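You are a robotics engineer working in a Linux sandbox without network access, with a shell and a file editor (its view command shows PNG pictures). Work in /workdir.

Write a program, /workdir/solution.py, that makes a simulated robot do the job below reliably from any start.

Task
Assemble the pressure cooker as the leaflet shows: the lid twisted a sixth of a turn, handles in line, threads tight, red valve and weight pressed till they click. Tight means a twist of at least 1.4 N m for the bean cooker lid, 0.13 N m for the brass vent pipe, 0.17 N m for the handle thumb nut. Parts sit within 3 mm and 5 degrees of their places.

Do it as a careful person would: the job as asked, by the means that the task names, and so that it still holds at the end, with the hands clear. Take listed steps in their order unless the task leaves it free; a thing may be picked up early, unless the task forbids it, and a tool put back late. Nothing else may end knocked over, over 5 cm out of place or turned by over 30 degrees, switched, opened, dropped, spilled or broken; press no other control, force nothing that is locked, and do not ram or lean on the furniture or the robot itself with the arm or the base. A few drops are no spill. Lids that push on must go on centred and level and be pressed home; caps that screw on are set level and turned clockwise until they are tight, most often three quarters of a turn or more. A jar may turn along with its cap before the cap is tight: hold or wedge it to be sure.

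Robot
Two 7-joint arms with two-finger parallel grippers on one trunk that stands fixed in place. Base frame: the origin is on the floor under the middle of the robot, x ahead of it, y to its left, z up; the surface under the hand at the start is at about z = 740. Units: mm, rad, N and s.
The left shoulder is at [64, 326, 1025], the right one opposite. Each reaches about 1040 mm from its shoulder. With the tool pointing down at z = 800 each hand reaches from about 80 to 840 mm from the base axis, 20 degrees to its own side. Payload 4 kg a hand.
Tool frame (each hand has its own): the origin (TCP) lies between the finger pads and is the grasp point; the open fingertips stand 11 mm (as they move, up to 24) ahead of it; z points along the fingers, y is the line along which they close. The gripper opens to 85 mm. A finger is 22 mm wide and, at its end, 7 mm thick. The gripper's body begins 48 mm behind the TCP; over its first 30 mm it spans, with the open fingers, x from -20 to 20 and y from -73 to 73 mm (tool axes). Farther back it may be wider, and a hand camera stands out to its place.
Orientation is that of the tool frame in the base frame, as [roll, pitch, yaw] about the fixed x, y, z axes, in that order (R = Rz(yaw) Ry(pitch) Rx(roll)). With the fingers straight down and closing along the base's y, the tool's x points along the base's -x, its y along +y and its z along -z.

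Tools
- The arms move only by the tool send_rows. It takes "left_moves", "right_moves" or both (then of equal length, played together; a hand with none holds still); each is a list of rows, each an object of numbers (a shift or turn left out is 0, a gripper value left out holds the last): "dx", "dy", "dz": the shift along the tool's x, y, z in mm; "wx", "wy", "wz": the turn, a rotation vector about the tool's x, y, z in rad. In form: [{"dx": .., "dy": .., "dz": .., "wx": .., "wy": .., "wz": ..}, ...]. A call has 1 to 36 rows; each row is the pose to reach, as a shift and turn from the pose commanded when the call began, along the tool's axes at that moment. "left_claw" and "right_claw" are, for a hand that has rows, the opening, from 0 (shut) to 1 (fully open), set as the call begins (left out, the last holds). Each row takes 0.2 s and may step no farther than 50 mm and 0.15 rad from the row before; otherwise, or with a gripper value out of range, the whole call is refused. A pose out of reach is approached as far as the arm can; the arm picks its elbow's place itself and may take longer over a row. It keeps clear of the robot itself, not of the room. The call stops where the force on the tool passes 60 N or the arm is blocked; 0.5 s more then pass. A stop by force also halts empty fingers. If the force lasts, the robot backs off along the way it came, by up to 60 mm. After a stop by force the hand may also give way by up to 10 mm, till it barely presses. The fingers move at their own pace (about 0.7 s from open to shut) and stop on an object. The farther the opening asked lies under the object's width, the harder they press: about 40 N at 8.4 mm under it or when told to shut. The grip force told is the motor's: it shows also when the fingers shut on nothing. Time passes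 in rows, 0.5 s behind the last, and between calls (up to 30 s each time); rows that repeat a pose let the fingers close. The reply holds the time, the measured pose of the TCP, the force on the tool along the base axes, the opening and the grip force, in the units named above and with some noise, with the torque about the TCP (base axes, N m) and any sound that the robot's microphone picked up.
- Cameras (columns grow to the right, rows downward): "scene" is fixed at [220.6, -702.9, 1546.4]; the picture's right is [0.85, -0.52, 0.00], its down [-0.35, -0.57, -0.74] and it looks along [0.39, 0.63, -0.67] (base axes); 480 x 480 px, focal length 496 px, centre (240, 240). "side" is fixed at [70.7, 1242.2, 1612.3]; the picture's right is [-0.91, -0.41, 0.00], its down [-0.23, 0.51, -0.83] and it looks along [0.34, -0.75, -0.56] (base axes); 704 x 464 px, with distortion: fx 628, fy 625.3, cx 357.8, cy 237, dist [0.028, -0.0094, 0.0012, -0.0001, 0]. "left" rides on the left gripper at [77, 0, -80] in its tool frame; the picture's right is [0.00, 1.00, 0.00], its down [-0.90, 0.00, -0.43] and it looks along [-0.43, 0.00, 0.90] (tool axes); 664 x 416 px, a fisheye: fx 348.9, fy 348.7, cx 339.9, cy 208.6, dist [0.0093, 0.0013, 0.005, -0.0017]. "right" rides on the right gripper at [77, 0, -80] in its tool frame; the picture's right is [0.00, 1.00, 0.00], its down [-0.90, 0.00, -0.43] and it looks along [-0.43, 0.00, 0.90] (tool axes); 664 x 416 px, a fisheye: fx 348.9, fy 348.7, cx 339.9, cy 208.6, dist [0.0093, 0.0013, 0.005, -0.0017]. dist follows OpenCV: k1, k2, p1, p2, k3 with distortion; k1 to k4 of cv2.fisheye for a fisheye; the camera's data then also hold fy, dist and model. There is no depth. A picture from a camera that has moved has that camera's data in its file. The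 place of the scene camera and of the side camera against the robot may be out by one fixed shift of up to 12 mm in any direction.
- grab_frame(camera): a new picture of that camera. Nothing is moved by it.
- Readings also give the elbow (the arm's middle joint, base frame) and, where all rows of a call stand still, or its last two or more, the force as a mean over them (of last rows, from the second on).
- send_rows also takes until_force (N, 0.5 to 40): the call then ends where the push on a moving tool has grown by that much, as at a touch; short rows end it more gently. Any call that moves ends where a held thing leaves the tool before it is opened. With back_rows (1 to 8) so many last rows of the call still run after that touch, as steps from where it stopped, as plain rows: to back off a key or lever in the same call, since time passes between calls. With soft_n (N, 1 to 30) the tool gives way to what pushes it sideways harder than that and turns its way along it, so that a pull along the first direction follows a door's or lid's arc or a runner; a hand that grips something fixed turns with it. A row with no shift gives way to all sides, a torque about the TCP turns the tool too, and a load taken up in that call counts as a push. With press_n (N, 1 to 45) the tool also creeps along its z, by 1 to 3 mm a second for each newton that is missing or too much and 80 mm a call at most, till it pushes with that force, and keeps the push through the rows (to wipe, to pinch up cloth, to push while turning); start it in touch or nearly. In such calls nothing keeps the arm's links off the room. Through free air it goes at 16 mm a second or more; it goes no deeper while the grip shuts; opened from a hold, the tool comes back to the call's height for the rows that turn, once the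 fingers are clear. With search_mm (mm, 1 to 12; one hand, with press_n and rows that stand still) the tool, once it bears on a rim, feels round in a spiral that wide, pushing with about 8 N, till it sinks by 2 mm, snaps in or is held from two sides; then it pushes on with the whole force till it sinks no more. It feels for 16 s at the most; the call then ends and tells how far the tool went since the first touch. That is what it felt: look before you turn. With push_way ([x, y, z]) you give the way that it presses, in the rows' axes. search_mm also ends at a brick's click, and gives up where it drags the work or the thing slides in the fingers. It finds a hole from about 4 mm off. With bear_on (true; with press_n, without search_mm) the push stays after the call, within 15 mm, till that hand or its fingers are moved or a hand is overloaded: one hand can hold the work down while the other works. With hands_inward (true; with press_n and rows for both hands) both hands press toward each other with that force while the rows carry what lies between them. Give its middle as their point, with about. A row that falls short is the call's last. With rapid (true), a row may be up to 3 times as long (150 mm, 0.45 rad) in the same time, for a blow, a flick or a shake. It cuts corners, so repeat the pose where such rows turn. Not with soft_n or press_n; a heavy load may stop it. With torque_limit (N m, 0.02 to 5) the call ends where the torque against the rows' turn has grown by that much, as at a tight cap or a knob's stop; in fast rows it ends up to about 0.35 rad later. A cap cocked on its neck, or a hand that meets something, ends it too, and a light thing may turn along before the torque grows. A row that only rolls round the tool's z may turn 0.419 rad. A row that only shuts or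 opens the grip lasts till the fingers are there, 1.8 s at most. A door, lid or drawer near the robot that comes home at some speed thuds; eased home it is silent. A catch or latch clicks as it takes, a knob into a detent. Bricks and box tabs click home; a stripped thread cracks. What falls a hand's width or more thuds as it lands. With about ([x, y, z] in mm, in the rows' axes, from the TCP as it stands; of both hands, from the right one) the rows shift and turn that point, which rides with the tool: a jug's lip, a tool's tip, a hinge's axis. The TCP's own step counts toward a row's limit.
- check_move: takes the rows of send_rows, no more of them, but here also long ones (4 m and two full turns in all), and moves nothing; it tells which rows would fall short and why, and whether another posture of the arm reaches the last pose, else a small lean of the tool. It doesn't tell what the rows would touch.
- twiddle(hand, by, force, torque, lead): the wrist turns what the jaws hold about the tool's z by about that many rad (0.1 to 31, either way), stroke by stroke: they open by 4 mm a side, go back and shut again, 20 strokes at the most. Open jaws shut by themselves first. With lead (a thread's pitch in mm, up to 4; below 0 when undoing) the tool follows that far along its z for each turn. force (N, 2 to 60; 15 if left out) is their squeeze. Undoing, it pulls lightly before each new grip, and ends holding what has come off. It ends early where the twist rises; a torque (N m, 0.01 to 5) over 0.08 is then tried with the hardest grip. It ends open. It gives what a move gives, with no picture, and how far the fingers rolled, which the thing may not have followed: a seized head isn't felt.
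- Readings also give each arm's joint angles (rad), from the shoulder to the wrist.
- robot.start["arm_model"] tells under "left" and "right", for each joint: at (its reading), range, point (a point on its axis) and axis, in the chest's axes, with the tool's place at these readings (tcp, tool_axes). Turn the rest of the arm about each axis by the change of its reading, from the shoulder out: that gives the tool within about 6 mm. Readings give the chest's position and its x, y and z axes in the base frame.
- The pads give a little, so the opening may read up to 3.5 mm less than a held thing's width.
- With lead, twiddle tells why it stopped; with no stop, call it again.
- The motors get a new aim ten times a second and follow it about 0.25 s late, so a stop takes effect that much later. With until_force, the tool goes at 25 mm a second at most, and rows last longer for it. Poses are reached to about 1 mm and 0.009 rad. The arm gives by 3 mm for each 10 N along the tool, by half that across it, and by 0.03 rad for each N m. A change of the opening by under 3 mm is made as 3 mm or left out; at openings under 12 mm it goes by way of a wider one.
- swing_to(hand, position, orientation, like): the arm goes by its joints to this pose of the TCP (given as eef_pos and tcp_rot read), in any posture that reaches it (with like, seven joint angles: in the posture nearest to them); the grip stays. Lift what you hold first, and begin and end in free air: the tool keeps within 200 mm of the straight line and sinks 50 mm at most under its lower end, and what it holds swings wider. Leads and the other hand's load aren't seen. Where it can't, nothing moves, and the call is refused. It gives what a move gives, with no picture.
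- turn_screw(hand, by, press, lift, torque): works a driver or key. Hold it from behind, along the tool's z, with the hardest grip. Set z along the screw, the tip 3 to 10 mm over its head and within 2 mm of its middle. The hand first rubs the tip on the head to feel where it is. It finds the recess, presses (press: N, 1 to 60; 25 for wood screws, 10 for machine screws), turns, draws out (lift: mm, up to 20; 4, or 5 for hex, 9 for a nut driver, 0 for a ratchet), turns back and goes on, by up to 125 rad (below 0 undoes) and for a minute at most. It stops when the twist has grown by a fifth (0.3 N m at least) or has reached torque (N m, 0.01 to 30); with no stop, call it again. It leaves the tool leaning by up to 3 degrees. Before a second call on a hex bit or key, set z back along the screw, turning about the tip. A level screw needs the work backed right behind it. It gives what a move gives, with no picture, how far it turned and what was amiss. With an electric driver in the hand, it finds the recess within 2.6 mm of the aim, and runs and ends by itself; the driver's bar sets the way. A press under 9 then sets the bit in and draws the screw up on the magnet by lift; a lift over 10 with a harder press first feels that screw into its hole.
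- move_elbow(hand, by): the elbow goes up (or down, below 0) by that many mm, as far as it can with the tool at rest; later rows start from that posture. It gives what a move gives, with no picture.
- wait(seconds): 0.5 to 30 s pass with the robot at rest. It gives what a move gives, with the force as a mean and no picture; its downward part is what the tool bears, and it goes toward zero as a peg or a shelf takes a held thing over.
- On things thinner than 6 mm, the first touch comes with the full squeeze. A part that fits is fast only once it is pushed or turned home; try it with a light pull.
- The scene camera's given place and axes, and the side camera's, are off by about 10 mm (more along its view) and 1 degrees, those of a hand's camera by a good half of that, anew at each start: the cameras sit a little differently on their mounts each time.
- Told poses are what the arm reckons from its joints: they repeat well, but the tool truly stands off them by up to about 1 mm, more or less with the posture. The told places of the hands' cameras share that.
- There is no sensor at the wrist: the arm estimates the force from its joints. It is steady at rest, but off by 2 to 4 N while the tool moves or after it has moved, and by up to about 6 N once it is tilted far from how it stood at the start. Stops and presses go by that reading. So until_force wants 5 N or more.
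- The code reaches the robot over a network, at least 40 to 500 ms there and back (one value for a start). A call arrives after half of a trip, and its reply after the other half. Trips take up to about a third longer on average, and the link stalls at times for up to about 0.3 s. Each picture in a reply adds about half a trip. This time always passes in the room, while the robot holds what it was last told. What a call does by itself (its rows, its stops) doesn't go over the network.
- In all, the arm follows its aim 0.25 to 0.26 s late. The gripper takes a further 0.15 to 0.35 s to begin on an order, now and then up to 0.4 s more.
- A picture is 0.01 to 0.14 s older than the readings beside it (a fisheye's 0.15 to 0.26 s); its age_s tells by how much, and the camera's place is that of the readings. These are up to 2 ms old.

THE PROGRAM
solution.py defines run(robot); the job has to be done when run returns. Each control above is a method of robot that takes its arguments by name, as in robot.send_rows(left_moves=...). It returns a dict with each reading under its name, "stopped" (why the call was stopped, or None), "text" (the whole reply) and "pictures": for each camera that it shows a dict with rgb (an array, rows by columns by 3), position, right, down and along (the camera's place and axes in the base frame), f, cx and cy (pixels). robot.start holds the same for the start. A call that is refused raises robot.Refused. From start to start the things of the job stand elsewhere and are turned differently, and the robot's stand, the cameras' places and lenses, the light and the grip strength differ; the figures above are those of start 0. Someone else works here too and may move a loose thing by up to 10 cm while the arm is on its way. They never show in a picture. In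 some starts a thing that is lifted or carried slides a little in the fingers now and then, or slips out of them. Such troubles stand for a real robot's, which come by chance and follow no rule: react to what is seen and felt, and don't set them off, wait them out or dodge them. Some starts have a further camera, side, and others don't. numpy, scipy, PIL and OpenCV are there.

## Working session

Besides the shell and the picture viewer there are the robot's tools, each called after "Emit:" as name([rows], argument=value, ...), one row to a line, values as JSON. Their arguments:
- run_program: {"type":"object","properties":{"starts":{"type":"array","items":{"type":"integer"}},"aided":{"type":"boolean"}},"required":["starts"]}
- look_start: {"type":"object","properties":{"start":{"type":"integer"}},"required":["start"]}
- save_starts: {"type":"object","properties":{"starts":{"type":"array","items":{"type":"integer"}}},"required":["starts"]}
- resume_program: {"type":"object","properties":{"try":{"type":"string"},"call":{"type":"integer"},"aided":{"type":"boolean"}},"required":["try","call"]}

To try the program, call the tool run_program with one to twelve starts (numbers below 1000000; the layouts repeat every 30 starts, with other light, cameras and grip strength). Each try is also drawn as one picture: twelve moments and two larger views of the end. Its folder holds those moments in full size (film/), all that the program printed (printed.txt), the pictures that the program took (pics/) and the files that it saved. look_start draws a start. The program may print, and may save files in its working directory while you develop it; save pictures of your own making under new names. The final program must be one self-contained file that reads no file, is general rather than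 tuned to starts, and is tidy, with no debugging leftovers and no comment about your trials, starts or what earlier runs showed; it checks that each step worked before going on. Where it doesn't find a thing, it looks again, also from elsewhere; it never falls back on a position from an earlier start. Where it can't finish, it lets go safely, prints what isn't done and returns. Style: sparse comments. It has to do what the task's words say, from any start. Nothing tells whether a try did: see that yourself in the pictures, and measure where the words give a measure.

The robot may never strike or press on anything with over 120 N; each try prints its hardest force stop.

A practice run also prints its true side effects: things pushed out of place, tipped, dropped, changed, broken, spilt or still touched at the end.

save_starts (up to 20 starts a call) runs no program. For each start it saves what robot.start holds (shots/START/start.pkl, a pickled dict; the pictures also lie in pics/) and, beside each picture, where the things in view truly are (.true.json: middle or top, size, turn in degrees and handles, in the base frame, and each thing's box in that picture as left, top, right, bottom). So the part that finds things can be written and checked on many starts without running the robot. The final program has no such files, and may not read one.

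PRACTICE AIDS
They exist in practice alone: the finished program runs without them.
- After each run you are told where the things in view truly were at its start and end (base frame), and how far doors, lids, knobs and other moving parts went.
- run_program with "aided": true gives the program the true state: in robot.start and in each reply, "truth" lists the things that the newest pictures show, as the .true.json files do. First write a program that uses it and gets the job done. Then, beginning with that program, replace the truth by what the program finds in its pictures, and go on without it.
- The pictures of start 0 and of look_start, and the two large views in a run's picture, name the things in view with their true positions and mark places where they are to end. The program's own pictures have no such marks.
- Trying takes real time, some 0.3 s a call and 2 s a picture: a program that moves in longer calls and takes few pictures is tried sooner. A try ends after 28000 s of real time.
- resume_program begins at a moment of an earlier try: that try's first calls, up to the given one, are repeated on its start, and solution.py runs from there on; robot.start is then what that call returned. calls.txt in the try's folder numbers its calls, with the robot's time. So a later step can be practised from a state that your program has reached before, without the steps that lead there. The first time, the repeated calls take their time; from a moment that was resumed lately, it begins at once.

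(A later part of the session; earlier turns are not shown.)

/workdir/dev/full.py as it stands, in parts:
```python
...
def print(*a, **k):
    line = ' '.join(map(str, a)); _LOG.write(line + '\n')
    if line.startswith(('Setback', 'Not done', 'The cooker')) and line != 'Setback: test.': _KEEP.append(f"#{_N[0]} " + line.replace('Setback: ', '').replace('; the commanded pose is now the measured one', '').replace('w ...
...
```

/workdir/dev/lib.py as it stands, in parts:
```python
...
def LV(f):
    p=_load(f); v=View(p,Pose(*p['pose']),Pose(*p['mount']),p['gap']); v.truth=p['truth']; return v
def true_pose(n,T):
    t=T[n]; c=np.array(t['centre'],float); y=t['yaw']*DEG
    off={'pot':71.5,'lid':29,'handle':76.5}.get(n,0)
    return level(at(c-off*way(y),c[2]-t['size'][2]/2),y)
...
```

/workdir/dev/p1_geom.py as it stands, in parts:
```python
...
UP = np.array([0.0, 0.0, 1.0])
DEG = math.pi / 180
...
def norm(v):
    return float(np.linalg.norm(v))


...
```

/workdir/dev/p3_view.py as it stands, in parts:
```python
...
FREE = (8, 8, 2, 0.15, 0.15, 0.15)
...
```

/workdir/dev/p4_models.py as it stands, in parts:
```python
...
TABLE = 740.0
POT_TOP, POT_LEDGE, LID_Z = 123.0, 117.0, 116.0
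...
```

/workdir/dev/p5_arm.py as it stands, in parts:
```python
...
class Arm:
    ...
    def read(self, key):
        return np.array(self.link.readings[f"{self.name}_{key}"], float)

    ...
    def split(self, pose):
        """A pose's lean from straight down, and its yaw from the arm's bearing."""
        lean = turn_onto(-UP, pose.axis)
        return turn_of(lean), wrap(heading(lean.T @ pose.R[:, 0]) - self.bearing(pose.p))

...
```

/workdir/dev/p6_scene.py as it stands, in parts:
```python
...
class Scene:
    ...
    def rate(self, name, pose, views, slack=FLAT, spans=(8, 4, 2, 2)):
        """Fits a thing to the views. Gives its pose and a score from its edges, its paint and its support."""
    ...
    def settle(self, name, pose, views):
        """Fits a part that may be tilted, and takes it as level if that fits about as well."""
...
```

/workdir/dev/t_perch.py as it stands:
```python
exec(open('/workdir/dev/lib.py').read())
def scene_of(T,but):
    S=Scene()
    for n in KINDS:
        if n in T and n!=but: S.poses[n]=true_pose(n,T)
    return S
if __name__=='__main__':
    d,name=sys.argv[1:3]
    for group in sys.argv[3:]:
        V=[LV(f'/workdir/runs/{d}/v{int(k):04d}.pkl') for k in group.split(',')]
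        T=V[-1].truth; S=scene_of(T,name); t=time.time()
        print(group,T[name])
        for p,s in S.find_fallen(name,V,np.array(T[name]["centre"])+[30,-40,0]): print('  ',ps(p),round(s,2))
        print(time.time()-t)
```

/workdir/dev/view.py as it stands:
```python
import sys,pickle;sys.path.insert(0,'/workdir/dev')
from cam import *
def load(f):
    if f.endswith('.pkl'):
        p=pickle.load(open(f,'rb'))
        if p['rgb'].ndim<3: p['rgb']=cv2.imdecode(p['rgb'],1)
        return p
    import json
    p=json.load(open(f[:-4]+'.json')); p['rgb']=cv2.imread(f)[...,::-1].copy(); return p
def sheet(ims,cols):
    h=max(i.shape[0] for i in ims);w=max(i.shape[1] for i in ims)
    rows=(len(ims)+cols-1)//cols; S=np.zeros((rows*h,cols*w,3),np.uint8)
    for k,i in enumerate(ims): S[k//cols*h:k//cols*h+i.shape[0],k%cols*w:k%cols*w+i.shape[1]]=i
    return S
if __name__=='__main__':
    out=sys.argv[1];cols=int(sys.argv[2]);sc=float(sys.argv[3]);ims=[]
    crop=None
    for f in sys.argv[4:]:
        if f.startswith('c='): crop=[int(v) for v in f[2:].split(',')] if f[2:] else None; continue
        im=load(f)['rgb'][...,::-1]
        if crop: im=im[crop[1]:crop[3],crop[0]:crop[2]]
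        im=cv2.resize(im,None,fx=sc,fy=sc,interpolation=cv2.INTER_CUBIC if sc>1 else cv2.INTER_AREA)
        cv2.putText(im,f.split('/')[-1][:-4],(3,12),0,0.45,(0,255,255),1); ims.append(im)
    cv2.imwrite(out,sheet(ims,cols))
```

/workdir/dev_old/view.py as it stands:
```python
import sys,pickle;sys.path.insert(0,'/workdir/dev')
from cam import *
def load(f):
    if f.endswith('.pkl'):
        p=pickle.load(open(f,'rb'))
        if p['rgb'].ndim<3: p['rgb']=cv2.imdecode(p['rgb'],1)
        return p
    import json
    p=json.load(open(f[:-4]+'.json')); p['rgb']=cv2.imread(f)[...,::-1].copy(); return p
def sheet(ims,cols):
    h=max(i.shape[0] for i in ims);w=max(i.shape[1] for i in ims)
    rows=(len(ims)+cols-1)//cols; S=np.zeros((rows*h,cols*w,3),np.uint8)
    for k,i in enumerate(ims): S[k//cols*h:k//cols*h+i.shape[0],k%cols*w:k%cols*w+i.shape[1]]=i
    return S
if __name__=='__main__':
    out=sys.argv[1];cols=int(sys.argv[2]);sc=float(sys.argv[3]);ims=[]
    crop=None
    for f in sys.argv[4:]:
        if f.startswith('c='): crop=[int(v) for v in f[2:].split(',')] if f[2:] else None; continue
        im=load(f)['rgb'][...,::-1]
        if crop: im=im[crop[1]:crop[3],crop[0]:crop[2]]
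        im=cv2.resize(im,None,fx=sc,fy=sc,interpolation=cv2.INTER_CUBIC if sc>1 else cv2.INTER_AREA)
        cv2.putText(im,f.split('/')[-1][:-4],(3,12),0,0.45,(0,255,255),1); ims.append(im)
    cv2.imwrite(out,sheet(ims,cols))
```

Emit:
run_program(starts=[150,160,164,165,166,167,168,169,171,172,173,174], aided=true)

```text
start 150: the program ran to its end; ended at 1867 s after 678 calls; force stops 0; side effects: none; picture: runs/056_start150/film.png
truly, at the start (base frame, mm): bean cooker pot middle [642.0, 86.0, 801.0], turned -82.0 degrees; cooker sealing ring middle [673.0, -304.0, 745.0], turned 55.0 degrees; cooker lid handle middle [444.0, 256.0, 749.0], turned 78.0 degrees; valve washer middle [437.0, -97.0, 759.0], turned -87.0 degrees; bean cooker lid middle [648.0, 481.0, 773.0], turned -107.0 degrees; handle thumb nut middle [467.0, -173.0, 756.0], turned -87.0 degrees; red safety valve middle [585.0, -384.0, 750.0], turned 62.0 degrees; brass vent pipe middle [700.0, -346.0, 749.0], turned 47.0 degrees; valve weight middle [642.0, -290.0, 759.0], turned 2.0 degrees; valve board middle [440.0, -152.0, 753.0], turned -87.0 degrees
truly, at the end (base frame, mm): bean cooker pot middle [558.0, 9.0, 801.0], turned -82.0 degrees; cooker sealing ring middle [549.0, 79.0, 862.0], turned 106.0 degrees; cooker lid handle middle [570.0, -70.0, 900.0], turned -82.0 degrees; valve washer middle [549.0, 81.0, 899.0], turned -76.0 degrees; bean cooker lid middle [552.0, 51.0, 888.0], turned -82.0 degrees; handle thumb nut middle [559.0, 6.0, 915.0], turned -90.0 degrees; red safety valve middle [540.0, 135.0, 897.0], turned 112.0 degrees; brass vent pipe middle [548.0, 80.0, 918.0], turned -75.0 degrees; valve weight middle [548.0, 80.0, 930.0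], turned -176.0 degrees
#678 The cooker is assembled.
cpu 123 lid 0/-0/0 han 1/0 nut 1/1 val 1/0 was 2/1 pip 0/1 wei 0/0

start 160: the program ran to its end; ended at 1637 s after 613 calls; force stops 0; side effects: none; picture: runs/056_start160/film.png
truly, at the start (base frame, mm): bean cooker pot middle [703.0, 113.0, 801.0], turned -100.0 degrees; cooker sealing ring middle [707.0, -344.0, 745.0], turned -146.0 degrees; cooker lid handle middle [520.0, 257.0, 749.0], turned 77.0 degrees; valve washer middle [515.0, -95.0, 759.0], turned -90.0 degrees; bean cooker lid middle [678.0, 560.0, 773.0], turned 14.0 degrees; handle thumb nut middle [464.0, -169.0, 746.0], turned 159.0 degrees; red safety valve middle [463.0, -338.0, 750.0], turned 92.0 degrees; brass vent pipe middle [549.0, -291.0, 759.0], turned -64.0 degrees; valve weight middle [693.0, -364.0, 755.0], turned -161.0 degrees; valve board middle [515.0, -150.0, 753.0], turned -90.0 degrees
truly, at the end (base frame, mm): bean cooker pot middle [555.0, 42.0, 801.0], turned -64.0 degrees; cooker sealing ring middle [523.0, 106.0, 862.0], turned -92.0 degrees; cooker lid handle middle [589.0, -30.0, 900.0], turned -64.0 degrees; valve washer middle [524.0, 106.0, 899.0], turned 31.0 degrees; bean cooker lid middle [537.0, 80.0, 888.0], turned -64.0 degrees; handle thumb nut middle [557.0, 39.0, 915.0], turned -166.0 degrees; red safety valve middle [500.0, 156.0, 897.0], turned 157.0 degrees; brass vent pipe middle [524.0, 106.0, 918.0], turned -67.0 degrees; valve weight middle [524.0, 106.0, 930.0], turned -138.0 degrees
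#613 The cooker is assembled.
cpu 121 lid 1/-0/0 han 2/0 nut 0/1 val 1/0 was 0/1 pip 0/1 wei 0/0

start 164: the program ran to its end; ended at 1814 s after 671 calls; force stops 0; side effects: none; picture: runs/056_start164/film.png
truly, at the start (base frame, mm): bean cooker pot middle [721.0, 109.0, 801.0], turned -83.0 degrees; cooker sealing ring middle [812.0, -334.0, 745.0], turned -70.0 degrees; cooker lid handle middle [534.0, 220.0, 749.0], turned -99.0 degrees; valve washer middle [550.0, -84.0, 759.0], turned -90.0 degrees; bean cooker lid middle [758.0, 507.0, 773.0], turned -178.0 degrees; handle thumb nut middle [516.0, -20.0, 756.0], turned -65.0 degrees; red safety valve middle [634.0, -149.0, 750.0], turned -122.0 degrees; brass vent pipe middle [511.0, 59.0, 749.0], turned -10.0 degrees; valve weight middle [567.0, -248.0, 766.0], turned -59.0 degrees; valve board middle [550.0, -139.0, 753.0], turned -90.0 degrees
truly, at the end (base frame, mm): bean cooker pot middle [605.0, 47.0, 801.0], turned -118.0 degrees; cooker sealing ring middle [639.0, 109.0, 862.0], turned -36.0 degrees; cooker lid handle middle [568.0, -25.0, 900.0], turned -117.0 degrees; valve washer middle [639.0, 110.0, 899.0], turned -87.0 degrees; bean cooker lid middle [625.0, 84.0, 888.0], turned -118.0 degrees; handle thumb nut middle [604.0, 44.0, 915.0], turned -68.0 degrees; red safety valve middle [664.0, 159.0, 897.0], turned -84.0 degrees; brass vent pipe middle [639.0, 110.0, 918.0], turned -3.0 degrees; valve weight middle [639.0, 110.0, 930.0], turned -2.0 degrees
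#633 the right arm fell short.
#671 The cooker is assembled.
cpu 164 lid 1/-0/0 han 1/0 nut 1/1 val 1/0 was 1/1 pip 1/1 wei 1/0

start 165: the program ran to its end; ended at 1687 s after 605 calls; force stops 0; side effects: none; picture: runs/056_start165/film.png
truly, at the start (base frame, mm): bean cooker pot middle [626.0, 9.0, 801.0], turned -93.0 degrees; cooker sealing ring middle [678.0, -291.0, 745.0], turned -88.0 degrees; cooker lid handle middle [441.0, 235.0, 749.0], turned -95.0 degrees; valve washer middle [465.0, -145.0, 759.0], turned -90.0 degrees; bean cooker lid middle [635.0, 408.0, 773.0], turned 114.0 degrees; handle thumb nut middle [545.0, -277.0, 746.0], turned 148.0 degrees; red safety valve middle [402.0, -333.0, 750.0], turned 75.0 degrees; brass vent pipe middle [409.0, -9.0, 749.0], turned 41.0 degrees; valve weight middle [522.0, -389.0, 755.0], turned -30.0 degrees; valve board middle [465.0, -200.0, 753.0], turned -90.0 degrees
truly, at the end (base frame, mm): bean cooker pot middle [556.0, -15.0, 801.0], turned -92.0 degrees; cooker sealing ring middle [557.0, 56.0, 862.0], turned -59.0 degrees; cooker lid handle middle [555.0, -95.0, 900.0], turned -91.0 degrees; valve washer middle [557.0, 56.0, 899.0], turned 157.0 degrees; bean cooker lid middle [557.0, 27.0, 888.0], turned -91.0 degrees; handle thumb nut middle [556.0, -19.0, 915.0], turned 169.0 degrees; red safety valve middle [559.0, 111.0, 897.0], turned 117.0 degrees; brass vent pipe middle [558.0, 56.0, 918.0], turned 69.0 degrees; valve weight middle [558.0, 56.0, 930.0], turned 13.0 degrees; valve board middle [465.0, -200.0, 753.0], turned -90.0 degrees
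#442 the left arm row 4 (left hand): the held thing left the tool.
#605 The cooker is assembled.
cpu 114 lid 1/-0/1 han 1/0 nut 0/1 val 1/0 was 1/1 pip 0/1 wei 0/0

start 166: the program ran to its end; ended at 1753 s after 697 calls; force stops 0; side effects: none; picture: runs/056_start166/film.png
truly, at the start (base frame, mm): bean cooker pot middle [650.0, -32.0, 801.0], turned -90.0 degrees; cooker sealing ring middle [775.0, -358.0, 745.0], turned 168.0 degrees; cooker lid handle middle [540.0, 302.0, 749.0], turned 130.0 degrees; valve washer middle [509.0, -211.0, 759.0], turned -88.0 degrees; bean cooker lid middle [789.0, 418.0, 773.0], turned 12.0 degrees; handle thumb nut middle [723.0, -267.0, 752.0], turned -113.0 degrees; red safety valve middle [603.0, 182.0, 750.0], turned 132.0 degrees; brass vent pipe middle [717.0, -363.0, 749.0], turned 108.0 degrees; valve weight middle [602.0, -240.0, 756.0], turned -74.0 degrees; valve board middle [511.0, -266.0, 753.0], turned -88.0 degrees
truly, at the end (base frame, mm): bean cooker pot middle [498.0, -45.0, 801.0], turned -119.0 degrees; cooker sealing ring middle [532.0, 17.0, 862.0], turned -144.0 degrees; cooker lid handle middle [459.0, -115.0, 900.0], turned -118.0 degrees; valve washer middle [532.0, 18.0, 899.0], turned -41.0 degrees; bean cooker lid middle [518.0, -8.0, 888.0], turned -119.0 degrees; handle thumb nut middle [496.0, -48.0, 915.0], turned -41.0 degrees; red safety valve middle [559.0, 66.0, 897.0], turned 47.0 degrees; brass vent pipe middle [532.0, 18.0, 918.0], turned -3.0 degrees; valve weight middle [532.0, 18.0, 930.0], turned -43.0 degrees; valve board middle [511.0, -266.0, 753.0], turned -88.0 degrees
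#156 the ring does not lie on the ledge.
#170 no grip on the ring was found.
#697 The cooker is assembled.
cpu 237 lid 1/-0/0 han 1/0 nut 0/1 val 1/0 was 1/1 pip 1/1 wei 1/0

start 167: the program ran to its end; ended at 1823 s after 686 calls; force stops 0; side effects: none; picture: runs/056_start167/film.png
truly, at the start (base frame, mm): bean cooker pot middle [652.0, 59.0, 801.0], turned -87.0 degrees; cooker sealing ring middle [821.0, -324.0, 745.0], turned 71.0 degrees; cooker lid handle middle [484.0, 283.0, 749.0], turned 177.0 degrees; valve washer middle [441.0, -105.0, 759.0], turned -87.0 degrees; bean cooker lid middle [665.0, 472.0, 773.0], turned 20.0 degrees; handle thumb nut middle [505.0, 104.0, 746.0], turned -111.0 degrees; red safety valve middle [431.0, 137.0, 750.0], turned 49.0 degrees; brass vent pipe middle [434.0, -256.0, 759.0], turned 179.0 degrees; valve weight middle [532.0, -223.0, 756.0], turned -25.0 degrees; valve board middle [444.0, -160.0, 753.0], turned -87.0 degrees
truly, at the end (base frame, mm): bean cooker pot middle [602.0, -4.0, 801.0], turned -84.0 degrees; cooker sealing ring middle [594.0, 67.0, 862.0], turned 106.0 degrees; cooker lid handle middle [610.0, -84.0, 900.0], turned -84.0 degrees; valve washer middle [594.0, 66.0, 899.0], turned -103.0 degrees; bean cooker lid middle [597.0, 38.0, 888.0], turned -84.0 degrees; handle thumb nut middle [602.0, -8.0, 915.0], turned -94.0 degrees; red safety valve middle [589.0, 122.0, 897.0], turned 2.0 degrees; brass vent pipe middle [594.0, 67.0, 918.0], turned -76.0 degrees; valve weight middle [594.0, 67.0, 930.0], turned 34.0 degrees
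#68 the jaws missed the nut.
#686 The cooker is assembled.
cpu 165 lid 1/-0/0 han 0/0 nut 0/1 val 1/0 was 1/1 pip 0/1 wei 0/0

start 168: the program ran to its end; ended at 1868 s after 676 calls; force stops 0; side effects: none; picture: runs/056_start168/film.png
truly, at the start (base frame, mm): bean cooker pot middle [693.0, -136.0, 801.0], turned -84.0 degrees; cooker sealing ring middle [814.0, -526.0, 745.0], turned 16.0 degrees; cooker lid handle middle [523.0, 132.0, 749.0], turned -103.0 degrees; valve washer middle [495.0, -267.0, 759.0], turned -88.0 degrees; bean cooker lid middle [722.0, 290.0, 773.0], turned 6.0 degrees; handle thumb nut middle [495.0, -57.0, 746.0], turned -32.0 degrees; red safety valve middle [570.0, -380.0, 750.0], turned -22.0 degrees; brass vent pipe middle [452.0, -298.0, 752.0], turned 176.0 degrees; valve weight middle [779.0, -555.0, 756.0], turned 146.0 degrees; valve board middle [497.0, -322.0, 753.0], turned -88.0 degrees
truly, at the end (base frame, mm): bean cooker pot middle [586.0, -53.0, 801.0], turned -82.0 degrees; cooker sealing ring middle [575.0, 17.0, 862.0], turned 55.0 degrees; cooker lid handle middle [598.0, -132.0, 900.0], turned -81.0 degrees; valve washer middle [575.0, 17.0, 899.0], turned -119.0 degrees; bean cooker lid middle [580.0, -11.0, 888.0], turned -81.0 degrees; handle thumb nut middle [587.0, -57.0, 915.0], turned 78.0 degrees; red safety valve middle [567.0, 72.0, 897.0], turned 26.0 degrees; brass vent pipe middle [575.0, 18.0, 918.0], turned 120.0 degrees; valve weight middle [575.0, 18.0, 930.0], turned -161.0 degrees; valve board middle [497.0, -322.0, 753.0], turned -88.0 degrees
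#69 the left arm row 5 (left hand): the held thing left the tool.
#325 the right arm row 16 (right hand): the held thing left the tool.
#676 The cooker is assembled.
cpu 126 lid 1/-0/1 han 1/0 nut 1/1 val 0/0 was 1/1 pip 1/1 wei 1/0

start 169: the program ran to its end; ended at 1593 s after 621 calls; force stops 0; side effects: none; picture: runs/056_start169/film.png
truly, at the start (base frame, mm): bean cooker pot middle [707.0, 14.0, 801.0], turned -97.0 degrees; cooker sealing ring middle [719.0, -416.0, 745.0], turned -174.0 degrees; cooker lid handle middle [488.0, 107.0, 749.0], turned -85.0 degrees; valve washer middle [514.0, -121.0, 759.0], turned -92.0 degrees; bean cooker lid middle [692.0, 422.0, 773.0], turned 130.0 degrees; handle thumb nut middle [798.0, -255.0, 746.0], turned -38.0 degrees; red safety valve middle [492.0, -181.0, 760.0], turned -72.0 degrees; brass vent pipe middle [760.0, -301.0, 749.0], turned 69.0 degrees; valve weight middle [459.0, -95.0, 756.0], turned -172.0 degrees; valve board middle [513.0, -176.0, 753.0], turned -92.0 degrees
truly, at the end (base frame, mm): bean cooker pot middle [595.0, 8.0, 801.0], turned -65.0 degrees; cooker sealing ring middle [566.0, 72.0, 862.0], turned -133.0 degrees; cooker lid handle middle [628.0, -64.0, 900.0], turned -65.0 degrees; valve washer middle [566.0, 73.0, 899.0], turned -76.0 degrees; bean cooker lid middle [577.0, 46.0, 888.0], turned -66.0 degrees; handle thumb nut middle [596.0, 4.0, 915.0], turned -10.0 degrees; red safety valve middle [543.0, 123.0, 897.0], turned -49.0 degrees; brass vent pipe middle [566.0, 73.0, 918.0], turned -55.0 degrees; valve weight middle [566.0, 73.0, 930.0], turned -127.0 degrees; valve board middle [513.0, -176.0, 753.0], turned -92.0 degrees
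#621 The cooker is assembled.
cpu 124 lid 1/-0/-1 han 1/0 nut 0/1 val 0/0 was 1/1 pip 1/1 wei 1/0

start 171: the program ran to its end; ended at 1523 s after 597 calls; force stops 0; side effects: none; picture: runs/056_start171/film.png
truly, at the start (base frame, mm): bean cooker pot middle [638.0, -69.0, 801.0], turned -78.0 degrees; cooker sealing ring middle [700.0, -443.0, 745.0], turned 39.0 degrees; cooker lid handle middle [436.0, 142.0, 749.0], turned -88.0 degrees; valve washer middle [445.0, -286.0, 759.0], turned -85.0 degrees; bean cooker lid middle [617.0, 315.0, 773.0], turned 102.0 degrees; handle thumb nut middle [570.0, -342.0, 746.0], turned -37.0 degrees; red safety valve middle [619.0, -305.0, 750.0], turned -86.0 degrees; brass vent pipe middle [473.0, -490.0, 749.0], turned 175.0 degrees; valve weight middle [411.0, -27.0, 756.0], turned -64.0 degrees; valve board middle [450.0, -341.0, 753.0], turned -85.0 degrees
truly, at the end (base frame, mm): bean cooker pot middle [595.0, -39.0, 801.0], turned -76.0 degrees; cooker sealing ring middle [578.0, 30.0, 862.0], turned 82.0 degrees; cooker lid handle middle [614.0, -116.0, 900.0], turned -75.0 degrees; valve washer middle [577.0, 31.0, 899.0], turned -116.0 degrees; bean cooker lid middle [585.0, 2.0, 888.0], turned -76.0 degrees; handle thumb nut middle [596.0, -42.0, 915.0], turned -9.0 degrees; red safety valve middle [564.0, 84.0, 897.0], turned -48.0 degrees; brass vent pipe middle [578.0, 31.0, 918.0], turned 114.0 degrees; valve weight middle [578.0, 31.0, 930.0], turned 133.0 degrees; valve board middle [450.0, -341.0, 753.0], turned -85.0 degrees
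#597 The cooker is assembled.
cpu 116 lid 0/-0/0 han 2/0 nut 1/1 val 1/0 was 1/1 pip 1/1 wei 1/0

start 172: the program ran to its end; ended at 1811 s after 691 calls; force stops 0; side effects: none; picture: runs/056_start172/film.png
truly, at the start (base frame, mm): bean cooker pot middle [650.0, -82.0, 801.0], turned -90.0 degrees; cooker sealing ring middle [755.0, -422.0, 745.0], turned -104.0 degrees; cooker lid handle middle [480.0, 121.0, 749.0], turned -81.0 degrees; valve washer middle [513.0, -209.0, 759.0], turned -90.0 degrees; bean cooker lid middle [714.0, 279.0, 773.0], turned -66.0 degrees; handle thumb nut middle [596.0, -512.0, 746.0], turned 0.0 degrees; red safety valve middle [510.0, -44.0, 750.0], turned -72.0 degrees; brass vent pipe middle [777.0, -186.0, 749.0], turned 5.0 degrees; valve weight middle [745.0, -267.0, 756.0], turned 110.0 degrees; valve board middle [513.0, -264.0, 753.0], turned -90.0 degrees
truly, at the end (base frame, mm): bean cooker pot middle [597.0, -36.0, 801.0], turned -74.0 degrees; cooker sealing ring middle [577.0, 33.0, 862.0], turned -53.0 degrees; cooker lid handle middle [618.0, -113.0, 900.0], turned -74.0 degrees; valve washer middle [577.0, 32.0, 899.0], turned -78.0 degrees; bean cooker lid middle [585.0, 4.0, 888.0], turned -74.0 degrees; handle thumb nut middle [598.0, -40.0, 915.0], turned 63.0 degrees; red safety valve middle [562.0, 85.0, 897.0], turned -60.0 degrees; brass vent pipe middle [577.0, 32.0, 918.0], turned -68.0 degrees; valve weight middle [577.0, 32.0, 930.0], turned -71.0 degrees; valve board middle [513.0, -264.0, 753.0], turned -90.0 degrees
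#63 the left arm row 6 (left hand): the held thing left the tool.
#691 The cooker is assembled.
cpu 154 lid 1/-0/0 han 1/0 nut 0/1 val 0/0 was 0/1 pip 0/1 wei 0/0

start 173: the program ran to its end; ended at 1662 s after 641 calls; force stops 0; side effects: none; picture: runs/056_start173/film.png
truly, at the start (base frame, mm): bean cooker pot middle [696.0, 11.0, 801.0], turned -92.0 degrees; cooker sealing ring middle [673.0, -378.0, 745.0], turned 98.0 degrees; cooker lid handle middle [516.0, 131.0, 749.0], turned -97.0 degrees; valve washer middle [504.0, -92.0, 759.0], turned -91.0 degrees; bean cooker lid middle [710.0, 362.0, 773.0], turned 177.0 degrees; handle thumb nut middle [606.0, -209.0, 746.0], turned 16.0 degrees; red safety valve middle [444.0, 157.0, 750.0], turned -37.0 degrees; brass vent pipe middle [637.0, -390.0, 749.0], turned 49.0 degrees; valve weight middle [483.0, -307.0, 756.0], turned -79.0 degrees; valve board middle [503.0, -147.0, 753.0], turned -91.0 degrees
truly, at the end (base frame, mm): bean cooker pot middle [568.0, 55.0, 801.0], turned -74.0 degrees; cooker sealing ring middle [548.0, 125.0, 862.0], turned 143.0 degrees; cooker lid handle middle [589.0, -21.0, 900.0], turned -75.0 degrees; valve washer middle [549.0, 125.0, 899.0], turned -121.0 degrees; bean cooker lid middle [556.0, 96.0, 888.0], turned -75.0 degrees; handle thumb nut middle [569.0, 52.0, 915.0], turned 27.0 degrees; red safety valve middle [534.0, 177.0, 897.0], turned -27.0 degrees; brass vent pipe middle [549.0, 124.0, 918.0], turned -55.0 degrees; valve weight middle [549.0, 124.0, 930.0], turned -117.0 degrees
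#372 the left arm row 6 (left hand): the held thing left the tool.
#641 The cooker is assembled.
cpu 123 lid 0/-0/-1 han 2/0 nut 1/1 val 0/0 was 1/1 pip 1/1 wei 1/0

start 174: the program ran to its end; ended at 1815 s after 697 calls; force stops 0; side effects: none; picture: runs/056_start174/film.png
truly, at the start (base frame, mm): bean cooker pot middle [650.0, -132.0, 801.0], turned -90.0 degrees; cooker sealing ring middle [702.0, -467.0, 745.0], turned 7.0 degrees; cooker lid handle middle [479.0, 52.0, 749.0], turned -95.0 degrees; valve washer middle [491.0, -281.0, 759.0], turned -88.0 degrees; bean cooker lid middle [667.0, 218.0, 773.0], turned -103.0 degrees; handle thumb nut middle [838.0, -358.0, 746.0], turned 133.0 degrees; red safety valve middle [668.0, -416.0, 750.0], turned 25.0 degrees; brass vent pipe middle [639.0, -512.0, 750.0], turned 43.0 degrees; valve weight middle [628.0, -356.0, 756.0], turned -43.0 degrees; valve board middle [493.0, -336.0, 753.0], turned -88.0 degrees
truly, at the end (base frame, mm): bean cooker pot middle [573.0, -61.0, 801.0], turned -73.0 degrees; cooker sealing ring middle [552.0, 7.0, 862.0], turned 54.0 degrees; cooker lid handle middle [595.0, -137.0, 900.0], turned -73.0 degrees; valve washer middle [553.0, 8.0, 899.0], turned -63.0 degrees; bean cooker lid middle [561.0, -20.0, 888.0], turned -74.0 degrees; handle thumb nut middle [574.0, -64.0, 915.0], turned 174.0 degrees; red safety valve middle [537.0, 61.0, 897.0], turned -118.0 degrees; brass vent pipe middle [552.0, 8.0, 918.0], turned -64.0 degrees; valve weight middle [552.0, 8.0, 930.0], turned -9.0 degrees; valve board middle [493.0, -336.0, 753.0], turned -88.0 degrees
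#235 the left arm row 5 (left hand): the held thing left the tool.
#396 the jaws missed the valve.
#697 The cooker is assembled.
cpu 122 lid 1/-0/-1 han 1/0 nut 0/1 val 1/0 was 0/1 pip 1/1 wei 1/0
```

```bash
cd /workdir; cat dev/L; W=210 dev/L 056 164 622 640; echo; W=200 S=1 dev/L 056 166 125 215
```

```text
#!/bin/sh
# L run start [from to] : steps only, or all calls between two numbers
f=$(ls -d /workdir/runs/*$1_start$2)/log.txt
if [ -z "$3" ]; then grep -v '^  #' $f | cut -c1-${W:-150}
else awk -v a=$3 -v b=$4 '/^  #/{n=substr($1,2)+0} n>=a && n<=b' $f | sed 's/stopped in row/row/; s/ (left hand)//; s/ (right hand)//; s/left_//; s/right_//; s/{.stopped.*//; s/,.push_way[^]]*]//' | { [ -n "$S" ] && grep -v '^  #' || cat; } | cut -c1-${W:-170}; fi
  #622 1690.3 send r {'press_n': 2} p[635.5,108.8,948.9] F[1.2,0.3,2.7] M[-0.05,0.19,0.17] g31.6/35.6 
  #623 1691.7 send r {'claw': 0.56} p[635.7,108.7,946.9] F[1.5,-0.2,-1.0] M[-0.02,0.17,0.09] g47.6/0.0 
  #624 1692.8 send r  p[635.8,108.7,947.0] F[1.5,-0.2,-1.0] M[-0.02,0.16,0.11] g47.6/0.0 
  #625 1694.9 send r  p[635.5,108.5,997.0] F[-0.1,-1.0,-0.3] M[0.13,-0.23,0.23] g47.6/0.0 
  #626 1699.7 send r {'claw': 1.0} p[628.7,103.2,1004.2] F[-0.2,-0.7,-0.8] M[0.16,0.03,-0.06] g85.2/0.0 
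  #627 look right
  #628 1704.2 send r {'claw': 1.0} p[628.8,102.4,1004.5] F[-0.5,0.4,-1.3] M[0.16,-0.17,-0.26] g85.2/0.0 
  #629 look right
  #630 1708.6 send r {'claw': 1.0} p[628.7,102.5,1003.9] F[0.1,-0.2,-1.9] M[0.18,0.17,-0.03] g85.2/0.1 
  #631 look right
   examine lid: [638.3 110.3 856.2] yaw -117.2 tilt 0.0 err [-0.3  0.7  1.2] 0.8 [#631 t1708.6]
   miss weight 0.1 1.4
   miss weight 0.1 1.4
== push_home weight right [#631 t1708.6]
  #632 1719.3 send r {'claw': 0.0} p[582.9,67.6,1007.0] F[-0.3,0.5,-1.2] M[0.04,-0.07,-0.2] g0.0/20.8 
  #633 1720.5 send r  p[600.1,80.8,999.6] F[-0.7,-1.5,0.0] M[0.05,-0.12,0.14] g0.0/20.2 right hand out of reach,approached as far as the arm can: row 2 (row 2: joint 4 at its end (1 is at the shoulder); short b
Setback: the right arm fell short.
== recover  [#633 t1720.5]
  #634 1721.7 send l  p[429.7,460.2,1080.2] F[-0.7,-0.5,-2.7] M[0.09,0.08,0.18] g85.2/0.1 
  #635 1722.8 send r  p[600.0,81.1,999.6] F[-0.9,-1.5,0.0] M[0.02,-0.18,0.11] g0.0/20.7 
  #636 1724.2 send r {'claw': 0.35} p[600.0,81.1,999.6] F[-0.9,-1.5,0.0] M[0.01,-0.18,0.11] g30.0/0.0 
  #637 1725.3 send r  p[600.0,81.1,999.6] F[-0.9,-1.5,0.0] M[0.04,-0.19,0.11] g30.0/0.0 
  #638 1730.7 send r  p[560.7,51.1,1061.1] F[-0.4,0.1,-0.7] M[-0.06,-0.02,-0.21] g30.0/0.0 
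  #639 1734.8 send r  p[429.3,-460.5,1080.7] F[0.0,1.0,-1.1] M[-0.16,0.22,0.16] g30.0/0.1 
  #640 1740.1 swin r  p[429.8,-460.3,1080.6] F[0.2,-0.1,-0.6] M[-0.04,0.05,-0.15] g30.0/0.0 
== mount weight [#640 t1740.1]
   miss weight 0.1 1.4

   examine ring: [ 775.6 -358.   739.6] yaw -0.6 tilt 0.0 err [ 0.6 -0.  -0.4] -168.6 [#127 t296.5]
   grip ring right [ 695.6 -310.6  766.6] yaw 59.4 tilt 180.0 w10 o26 final True gap 10.3 held [ 1.  93.  27.2] yaw 59.8 tilt 179.8 [#133 t306.8]
   examine pot: [536.   15.6 740.1] yaw -119.2 tilt 0.3 err [0.4 0.1 0.6] -0.2 [#140 t321.4]
   load [ 1.5 92.5 26.3] yaw 59.8 tilt 179.5 err [ 0.1 -0.   0.8] -169.1 [#143 t329.6]
   examine pot: [536.   15.7 740.1] yaw -119.3 tilt 0.3 err [0.3 0.2 0.6] -0.3 [#156 t351.4]
Setback: the ring does not lie on the ledge.
== recover  [#156 t351.4]
== seal  [#163 t363.5]
   examine ring: [535.3  15.2 856.9] yaw -129.6 tilt 0.0 err [ 0.3  0.2 -0.1] 15.4 [#170 t408.2]
Setback: no grip on the ring was found.
== recover  [#170 t408.2]
== seal  [#177 t449.6]
   examine pot: [536.   15.6 740.8] yaw -119.1 tilt 0.3 err [0.3 0.1 1.3] -0.1 [#184 t464.6]
== close  [#184 t464.6]
== set_lid  [#184 t464.6]
== place_pot  [#184 t464.6]
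   plan_pot [536.   15.6 740. ] yaw -119.1 tilt 0.0 []
   examine pot: [536.   15.6 740.5] yaw -119.1 tilt 0.3 err [0.3 0.  1. ] -0.1 [#190 t475.5]
   examine lid: [760.7 412.2 740.2] yaw 11.8 tilt 0.0 err [0.1 0.3 0.2] -0.2 [#196 t488.8]
   grip lid left [760.7 412.2 807.8] yaw 11.8 tilt 180.0 w7.2 o23.2 final True gap 7.7 held [-0.3  0.  67.5] yaw -0.2 tilt 179.8 [#202 t501.7]
   load [-0.5  0.  66.9] yaw -0.4 tilt 179.9 err [-0.4  0.1  0.5] 0.1 [#206 t510.3]
   feel -> 1.0 [#210 t516.8]
```

```bash
cd /workdir; W=210 dev/L 056 167 55 80; echo; W=210 dev/L 056 174 385 410
```

```text
  #55 152.8 send l {'claw': 1.0} p[496.8,141.3,924.5] F[-1.0,0.4,-1.3] M[-0.1,-0.12,0.11] g85.0/0.1 
  #56 154.5 send l {'claw': 1.0} p[504.9,104.1,907.5] F[-1.3,1.5,-0.1] M[-0.28,-0.08,0.03] g85.0/0.0 
  #57 look left
  #58 159.5 send l {'claw': 1.0} p[482.1,115.6,838.3] F[-1.8,1.3,-0.6] M[-0.23,-0.04,0.31] g85.0/0.1 
  #59 look left
  #60 164.3 send l {'claw': 1.0} p[505.4,104.2,906.5] F[-0.4,-0.4,-0.4] M[-0.17,-0.02,-0.04] g85.0/0.1 
  #61 look left
   examine nut: [504.9 103.9 739.9] yaw 39.2 tilt 0.0 err [-0.1 -0.1 -0.2] [#61 t164.3]
  #62 175.8 send l {'claw': 0.48} p[503.1,104.2,898.8] F[-0.8,0.9,-1.1] M[-0.17,-0.05,0.11] g40.9/0.0 
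  #63 180.4 send l {'claw': 0.48} p[500.9,103.1,810.3] F[-1.0,0.8,-0.5] M[-0.08,-0.03,0.2] g40.9/0.1 
  #64 look left
  #65 182.2 send l  p[501.9,104.0,790.7] F[-2.5,2.6,-1.6] M[-0.5,-0.31,0.02] g40.9/0.0 
  #66 184.6 send l {'until_force': 9} p[501.4,103.1,765.5] F[-0.2,0.7,-2.0] M[-0.05,0.01,0.19] g40.9/0.0 
  #67 186.1 send l {'claw': 0.0} p[502.3,103.5,765.7] F[-1.8,0.8,-2.1] M[-0.08,-0.26,0.19] g0.0/28.1 
  #68 187.2 send l  p[502.3,103.4,765.7] F[-1.9,0.8,-2.0] M[-0.07,-0.28,0.19] g0.0/28.5 
Setback: the jaws missed the nut.
== recover  [#68 t187.2]
  #69 188.2 send l  p[502.3,103.4,765.7] F[-1.8,0.8,-2.0] M[-0.08,-0.26,0.19] g0.0/28.7 
  #70 189.5 send l {'claw': 0.35} p[501.8,103.5,765.5] F[-0.1,0.7,-1.7] M[-0.09,0.03,0.21] g30.1/0.1 
  #71 190.5 send l  p[501.8,103.5,765.6] F[-0.2,0.8,-1.6] M[-0.11,0.01,0.2] g30.1/0.1 
  #72 193.0 send l  p[501.8,103.8,826.0] F[-0.1,1.2,-1.4] M[-0.2,0.1,0.04] g30.1/0.0 
  #73 194.1 send r  p[430.0,-460.5,1080.3] F[0.5,0.6,0.8] M[-0.1,0.0,-0.06] g84.7/0.1 
  #74 198.8 send l  p[455.5,327.6,993.3] F[-0.3,1.5,-0.7] M[-0.22,0.01,0.07] g30.1/0.0 
  #75 202.1 send l  p[430.0,459.8,1079.7] F[-1.7,0.2,-1.8] M[0.06,-0.22,0.07] g30.1/0.1 
  #76 203.0 swin l  p[430.0,459.8,1079.7] F[-1.7,0.0,-1.8] M[0.09,-0.22,0.07] g30.1/0.0 
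== place_pot  [#76 t203.0]
   plan_pot [597.1  64.2 740. ] yaw -87.2 tilt 0.0 ['nut']
== shift nut [#76 t203.0]
  #77 227.6 send l {'claw': 1.0} p[497.0,141.5,924.4] F[-0.1,1.4,-0.7] M[-0.3,0.23,0.01] g85.0/0.1 
  #78 229.3 send l {'claw': 1.0} p[504.7,103.7,905.9] F[-0.3,0.1,-2.1] M[-0.1,0.09,0.14] g85.0/0.0 
  #79 look left
  #80 234.3 send l {'claw': 1.0} p[481.7,115.5,837.3] F[-0.3,2.0,-0.7] M[-0.31,0.0,0.1] g85.0/0.0 

  #385 1015.7 send r {'claw': 1.0} p[668.1,-415.4,821.1] F[-1.0,0.4,-0.7] M[-0.08,-0.11,-0.2] g85.2/0.1 
  #386 look right
  #387 1020.1 send r {'claw': 1.0} p[668.6,-414.9,821.4] F[-1.4,-2.2,-0.6] M[0.31,-0.14,-0.24] g85.2/0.0 
  #388 look right
  #389 1024.5 send r {'claw': 1.0} p[668.2,-414.8,821.1] F[-1.3,-0.2,-3.1] M[-0.23,-0.29,-0.13] g85.2/0.0 
  #390 look right
   examine valve: [ 668.7 -415.4  740.7] yaw -110.2 tilt 0.0 err [0.7 0.6 0.8] [#390 t1024.5]
  #391 1030.5 send r {'claw': 0.39} p[668.6,-415.3,819.3] F[-0.7,-2.3,-2.9] M[0.18,0.0,-0.13] g34.0/0.2 
  #392 look right
  #393 1032.4 send r  p[668.5,-415.5,799.3] F[-0.7,0.3,-2.1] M[-0.11,-0.01,-0.08] g34.0/0.0 
  #394 1034.8 send r {'until_force': 9} p[668.6,-415.4,774.9] F[-1.1,-1.8,-1.1] M[0.29,-0.04,0.11] g34.0/0.1 
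  #395 1036.4 send r {'claw': 0.0} p[668.7,-415.3,775.0] F[-0.9,-1.9,-1.4] M[0.31,-0.02,0.09] g0.0/27.8 
  #396 1037.5 send r  p[668.7,-415.4,775.0] F[-0.8,-1.9,-1.5] M[0.29,-0.01,0.11] g0.0/28.2 
Setback: the jaws missed the valve.
== recover  [#396 t1037.5]
  #397 1038.6 send l  p[430.4,460.1,1079.9] F[-1.1,0.4,0.0] M[0.18,-0.09,-0.01] g85.2/0.0 
  #398 1039.6 send r  p[668.7,-415.4,775.0] F[-1.0,-2.2,-1.2] M[0.34,-0.06,0.1] g0.0/28.2 
  #399 1041.0 send r {'claw': 0.35} p[668.7,-415.4,775.0] F[-0.9,-2.0,-1.4] M[0.31,-0.05,0.1] g30.0/0.1 
  #400 1042.0 send r  p[668.7,-415.4,775.0] F[-0.9,-2.1,-1.2] M[0.31,-0.03,0.11] g30.0/0.0 
  #401 1044.6 send r  p[668.6,-415.5,834.9] F[-0.2,-2.6,-2.2] M[0.34,-0.03,-0.24] g30.0/0.0 
  #402 1047.7 send r  p[429.8,-460.3,1079.9] F[-1.5,0.8,-2.9] M[0.01,-0.22,0.01] g30.0/0.1 
  #403 1048.8 swin r  p[430.0,-460.0,1079.7] F[-1.2,0.2,-3.4] M[0.06,-0.24,0.04] g30.0/0.0 
== mount valve [#403 t1048.8]
   miss valve 493.9 -146.8
   miss valve 493.9 -146.8
== insert valve [#403 t1048.8]
  #404 1054.2 send r {'claw': 1.0} p[668.6,-415.3,820.5] F[0.0,1.1,-2.6] M[-0.24,0.08,-0.14] g85.2/0.1 
  #405 look right
  #406 1058.5 send r {'claw': 1.0} p[668.8,-415.8,820.7] F[-1.8,-2.2,-2.8] M[0.29,-0.23,-0.14] g85.2/0.0 
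  #407 look right
  #408 1063.0 send r {'claw': 1.0} p[668.6,-415.4,820.9] F[0.3,-1.9,-2.4] M[0.32,0.02,-0.21] g85.2/0.1 
  #409 look right
   examine valve: NONE leads ['[ 710.8 -463.1  749.6] yaw -113.4 tilt 90.4'] guess [ 668.7 -415.4  740.7] yaw -110.2 tilt 0.0 true c[704.0, -456.0, 749.0] s[18.0, 18.0, 20.0] yaw 41.0 [#409 t1063.0]
  #410 1065.6 send r {'claw': 1.0} p[702.5,-454.0,819.9] F[-0.2,-2.4,-1.4] M[0.35,0.23,-0.2] g85.2/0.0 
```

```bash
cd /workdir; cat dev/lib.py; W=160 dev/L 056 166 143 157; cat dev/t_ring2.py | head -40
```

```text
import sys,pickle,glob,re,time
for f in sorted(glob.glob('/workdir/dev/p[1-9]_*.py')): exec(open(f).read())
sys.path.insert(0,'/workdir/dev')
from view import load as _load, sheet
np.set_printoptions(precision=1,suppress=True,linewidth=170)
def LV(f):
    p=_load(f); v=View(p,Pose(*p['pose']),Pose(*p['mount']),p['gap']); v.truth=p['truth']; return v
def true_pose(n,T):
    t=T[n]; c=np.array(t['centre'],float); y=t['yaw']*DEG
    off={'pot':71.5,'lid':29,'handle':76.5}.get(n,0)
    return level(at(c-off*way(y),c[2]-t['size'][2]/2),y)
def ps(p): return f"{p.p} yaw {p.yaw/DEG:.1f} tilt {p.tilt/DEG:.1f}"
  #143 look right
   load [ 1.5 92.5 26.3] yaw 59.8 tilt 179.5 err [ 0.1 -0.   0.8] -169.1 [#143 t329.6]
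  #144 331.1 send r  p[446.5,-10.5,906.5] F[0.4,0.8,-2.6] M[-0.18,0.08,0.0] g10.3/32.7 
  #145 332.3 send r  p[446.6,-10.4,902.1] F[0.2,-0.7,-1.7] M[0.18,0.08,0.05] g10.3/32.3 
  #146 333.5 send r  p[446.2,-11.2,897.9] F[-0.1,0.0,-2.3] M[0.02,0.06,0.23] g10.3/32.8 
  #147 335.9 send r {'until_force': 6} p[446.2,-11.4,888.1] F[0.3,0.6,-1.3] M[-0.06,0.07,0.01] g10.3/32.5 
  #148 337.1 send r {'claw': 0.26} p[446.2,-11.4,888.2] F[0.3,0.6,-0.9] M[-0.02,0.01,0.01] g22.4/0.1 
  #149 338.1 send r  p[446.2,-11.4,888.2] F[0.3,0.6,-0.8] M[-0.01,0.01,0.02] g22.4/0.1 
  #150 340.1 send r  p[446.8,-11.0,938.7] F[-0.3,-0.1,-2.2] M[0.01,-0.03,-0.18] g22.4/0.1 
  #151 343.0 send r {'claw': 1.0} p[522.2,-43.2,1011.4] F[0.4,0.0,-1.7] M[-0.04,0.11,-0.05] g84.7/0.0 
  #152 look right
  #153 347.2 send r {'claw': 1.0} p[521.7,-42.0,1011.7] F[0.5,1.0,-1.7] M[-0.14,0.06,-0.01] g84.7/0.0 
  #154 look right
  #155 351.4 send r {'claw': 1.0} p[522.3,-41.7,1012.5] F[0.6,0.8,-0.7] M[-0.1,0.14,-0.13] g84.7/0.1 
  #156 look right
   examine pot: [536.   15.7 740.1] yaw -119.3 tilt 0.3 err [0.3 0.2 0.6] -0.3 [#156 t351.4]
Setback: the ring does not lie on the ledge.
== recover  [#156 t351.4]
  #157 353.2 send l  p[429.8,459.9,1079.8] F[1.4,-1.6,1.7] M[0.32,0.15,-0.02] g85.1/0.0 
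exec(open('/workdir/dev/t_perch.py').read().split("if __name__")[0])
from multiprocessing import Pool
OLD=Shape(4.0).circle(98, 9.5).circle(87.9, 9.5).band(93, 9.5, "cream"); NEW=SHAPES['ring']
def views(d,n): return [LV(f) for f in [f for f in sorted(glob.glob(d+'/v*.pkl')) if int(f[-8:-4])<=n][-3:]]
def one(d):
    L=open(d+'/log.txt').read(); out=[]
    if '== close' not in L: return
    L2=L[L.index('== seal'):L.index('== close')]
    Vt=views(d,int(re.findall(r'examine ring: \[.*\[#(\d+)',L2)[-1])); Ve,Vs=[views(d,int(n)) for n in re.findall(r'examine pot: .*\[#(\d+)',L2)[-2:]]
    for sh in OLD,NEW:
        SHAPES['ring']=sh; T=Vt[-1].truth; S=scene_of(T,'ring'); tp=true_pose('ring',T); p,s=S.rate('ring',tp,Vt); q,s2=S.rate('ring',p,Vt,FREE,(4,3,2))
        row=[norm((p.p-tp.p)[:2]),p.p[2]-TABLE,s,fit(sh,p,Vt,spans=(2,))[1],s2/s,q.tilt/DEG]
        for V in Ve,Vs:
            T=V[-1].truth; S=Scene(); S.poses['pot']=pot=S.rate('pot',true_pose('pot',T),V)[0]
            r,s=S.rate('ring',pot+UP*POT_LEDGE,V,FREE); row+=[s]
        out.append(row+[norm((r.p-pot.p)[:2]),r.p[2]-pot.p[2]-POT_LEDGE,r.tilt/DEG])
    return out
R=np.array([r for r in Pool(2).map(one,sorted(glob.glob('/workdir/runs/049_*')+glob.glob('/workdir/runs/051_*'))) if r])
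np.set_printoptions(precision=2); print('xy z score edge free/flat tilt | empty seated xy z tilt')
for k in 0,1: print(R[:,k].min(0),R[:,k].mean(0),R[:,k].max(0),sep='\n')
```

```bash
cd /workdir; export OMP_NUM_THREADS=1; cat > /tmp/r.py <<'EOF'
exec(open('/workdir/dev/t_perch.py').read().split("if __name__")[0])
from multiprocessing import Pool
def views(d,n): return [LV(f) for f in [f for f in sorted(glob.glob(d+'/v*.pkl')) if int(f[-8:-4])<=n][-3:]]
def one(d):
    L=open(d+'/log.txt').read()
    if '== close' not in L: return
    L2=L[L.index('== seal'):L.index('== close')]
    ns=re.findall(r'examine pot: .*\[#(\d+)',L2)
    n=ns[-1] if '166' not in d else 156
    V=views(d,int(n)); T=V[-1].truth; S=Scene(); S.poses['pot']=pot=S.rate('pot',true_pose('pot',T),V)[0]
    r,s=S.rate('ring',pot+UP*POT_LEDGE,V,FREE)
    out=[d[-3:], np.array([s,norm((r.p-pot.p)[:2]),r.p[2]-pot.p[2]-POT_LEDGE,r.tilt/DEG, pot.p[2]-TABLE, pot.tilt/DEG])]
    r,s=S.settle('ring',pot+UP*POT_LEDGE,V)
    return out+[np.array([s,norm((r.p-pot.p)[:2]),r.p[2]-pot.p[2]-POT_LEDGE,r.tilt/DEG])]
np.set_printoptions(precision=2)
for r in Pool(2).map(one,sorted(glob.glob('/workdir/runs/056_*'))): print(*r)
EOF
python3 /tmp/r.py
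```

```text
150 [ 0.48  1.01 -0.43  0.29  0.11  0.  ] [ 0.52  1.04 -0.47  0.  ]
160 [0.34 0.34 0.06 0.36 0.37 0.  ] [0.36 0.29 0.07 0.  ]
164 [ 0.46  0.76 -0.27  0.24  0.64  0.  ] [ 0.5   0.75 -0.27  0.  ]
165 [ 0.41  0.54 -0.88  0.09  0.09  0.  ] [ 0.44  0.51 -0.88  0.  ]
166 [ 0.38  0.67 -0.41  1.3   0.1   0.  ] [ 0.4   0.34 -0.53  0.  ]
167 [ 0.42  0.95 -0.03  0.32 -0.07  0.  ] [0.45 1.09 0.05 0.  ]
168 [ 0.42  0.74 -0.24  0.24  0.54  0.  ] [ 0.45  0.83 -0.23  0.  ]
169 [ 0.39  0.64 -0.06  0.18  1.96  0.  ] [ 0.42  0.72 -0.06  0.  ]
171 [ 0.47  0.32 -0.5   0.13  0.42  0.  ] [ 0.5   0.36 -0.52  0.  ]
172 [ 0.31  0.86 -0.06  0.14  0.84  0.  ] [ 0.34  0.91 -0.04  0.  ]
173 [ 0.42  0.93 -0.48  0.22  0.09  0.  ] [ 0.45  0.93 -0.49  0.  ]
174 [ 0.44  0.34 -0.04  0.42  1.18  0.  ] [ 0.47  0.52 -0.1   0.  ]
```

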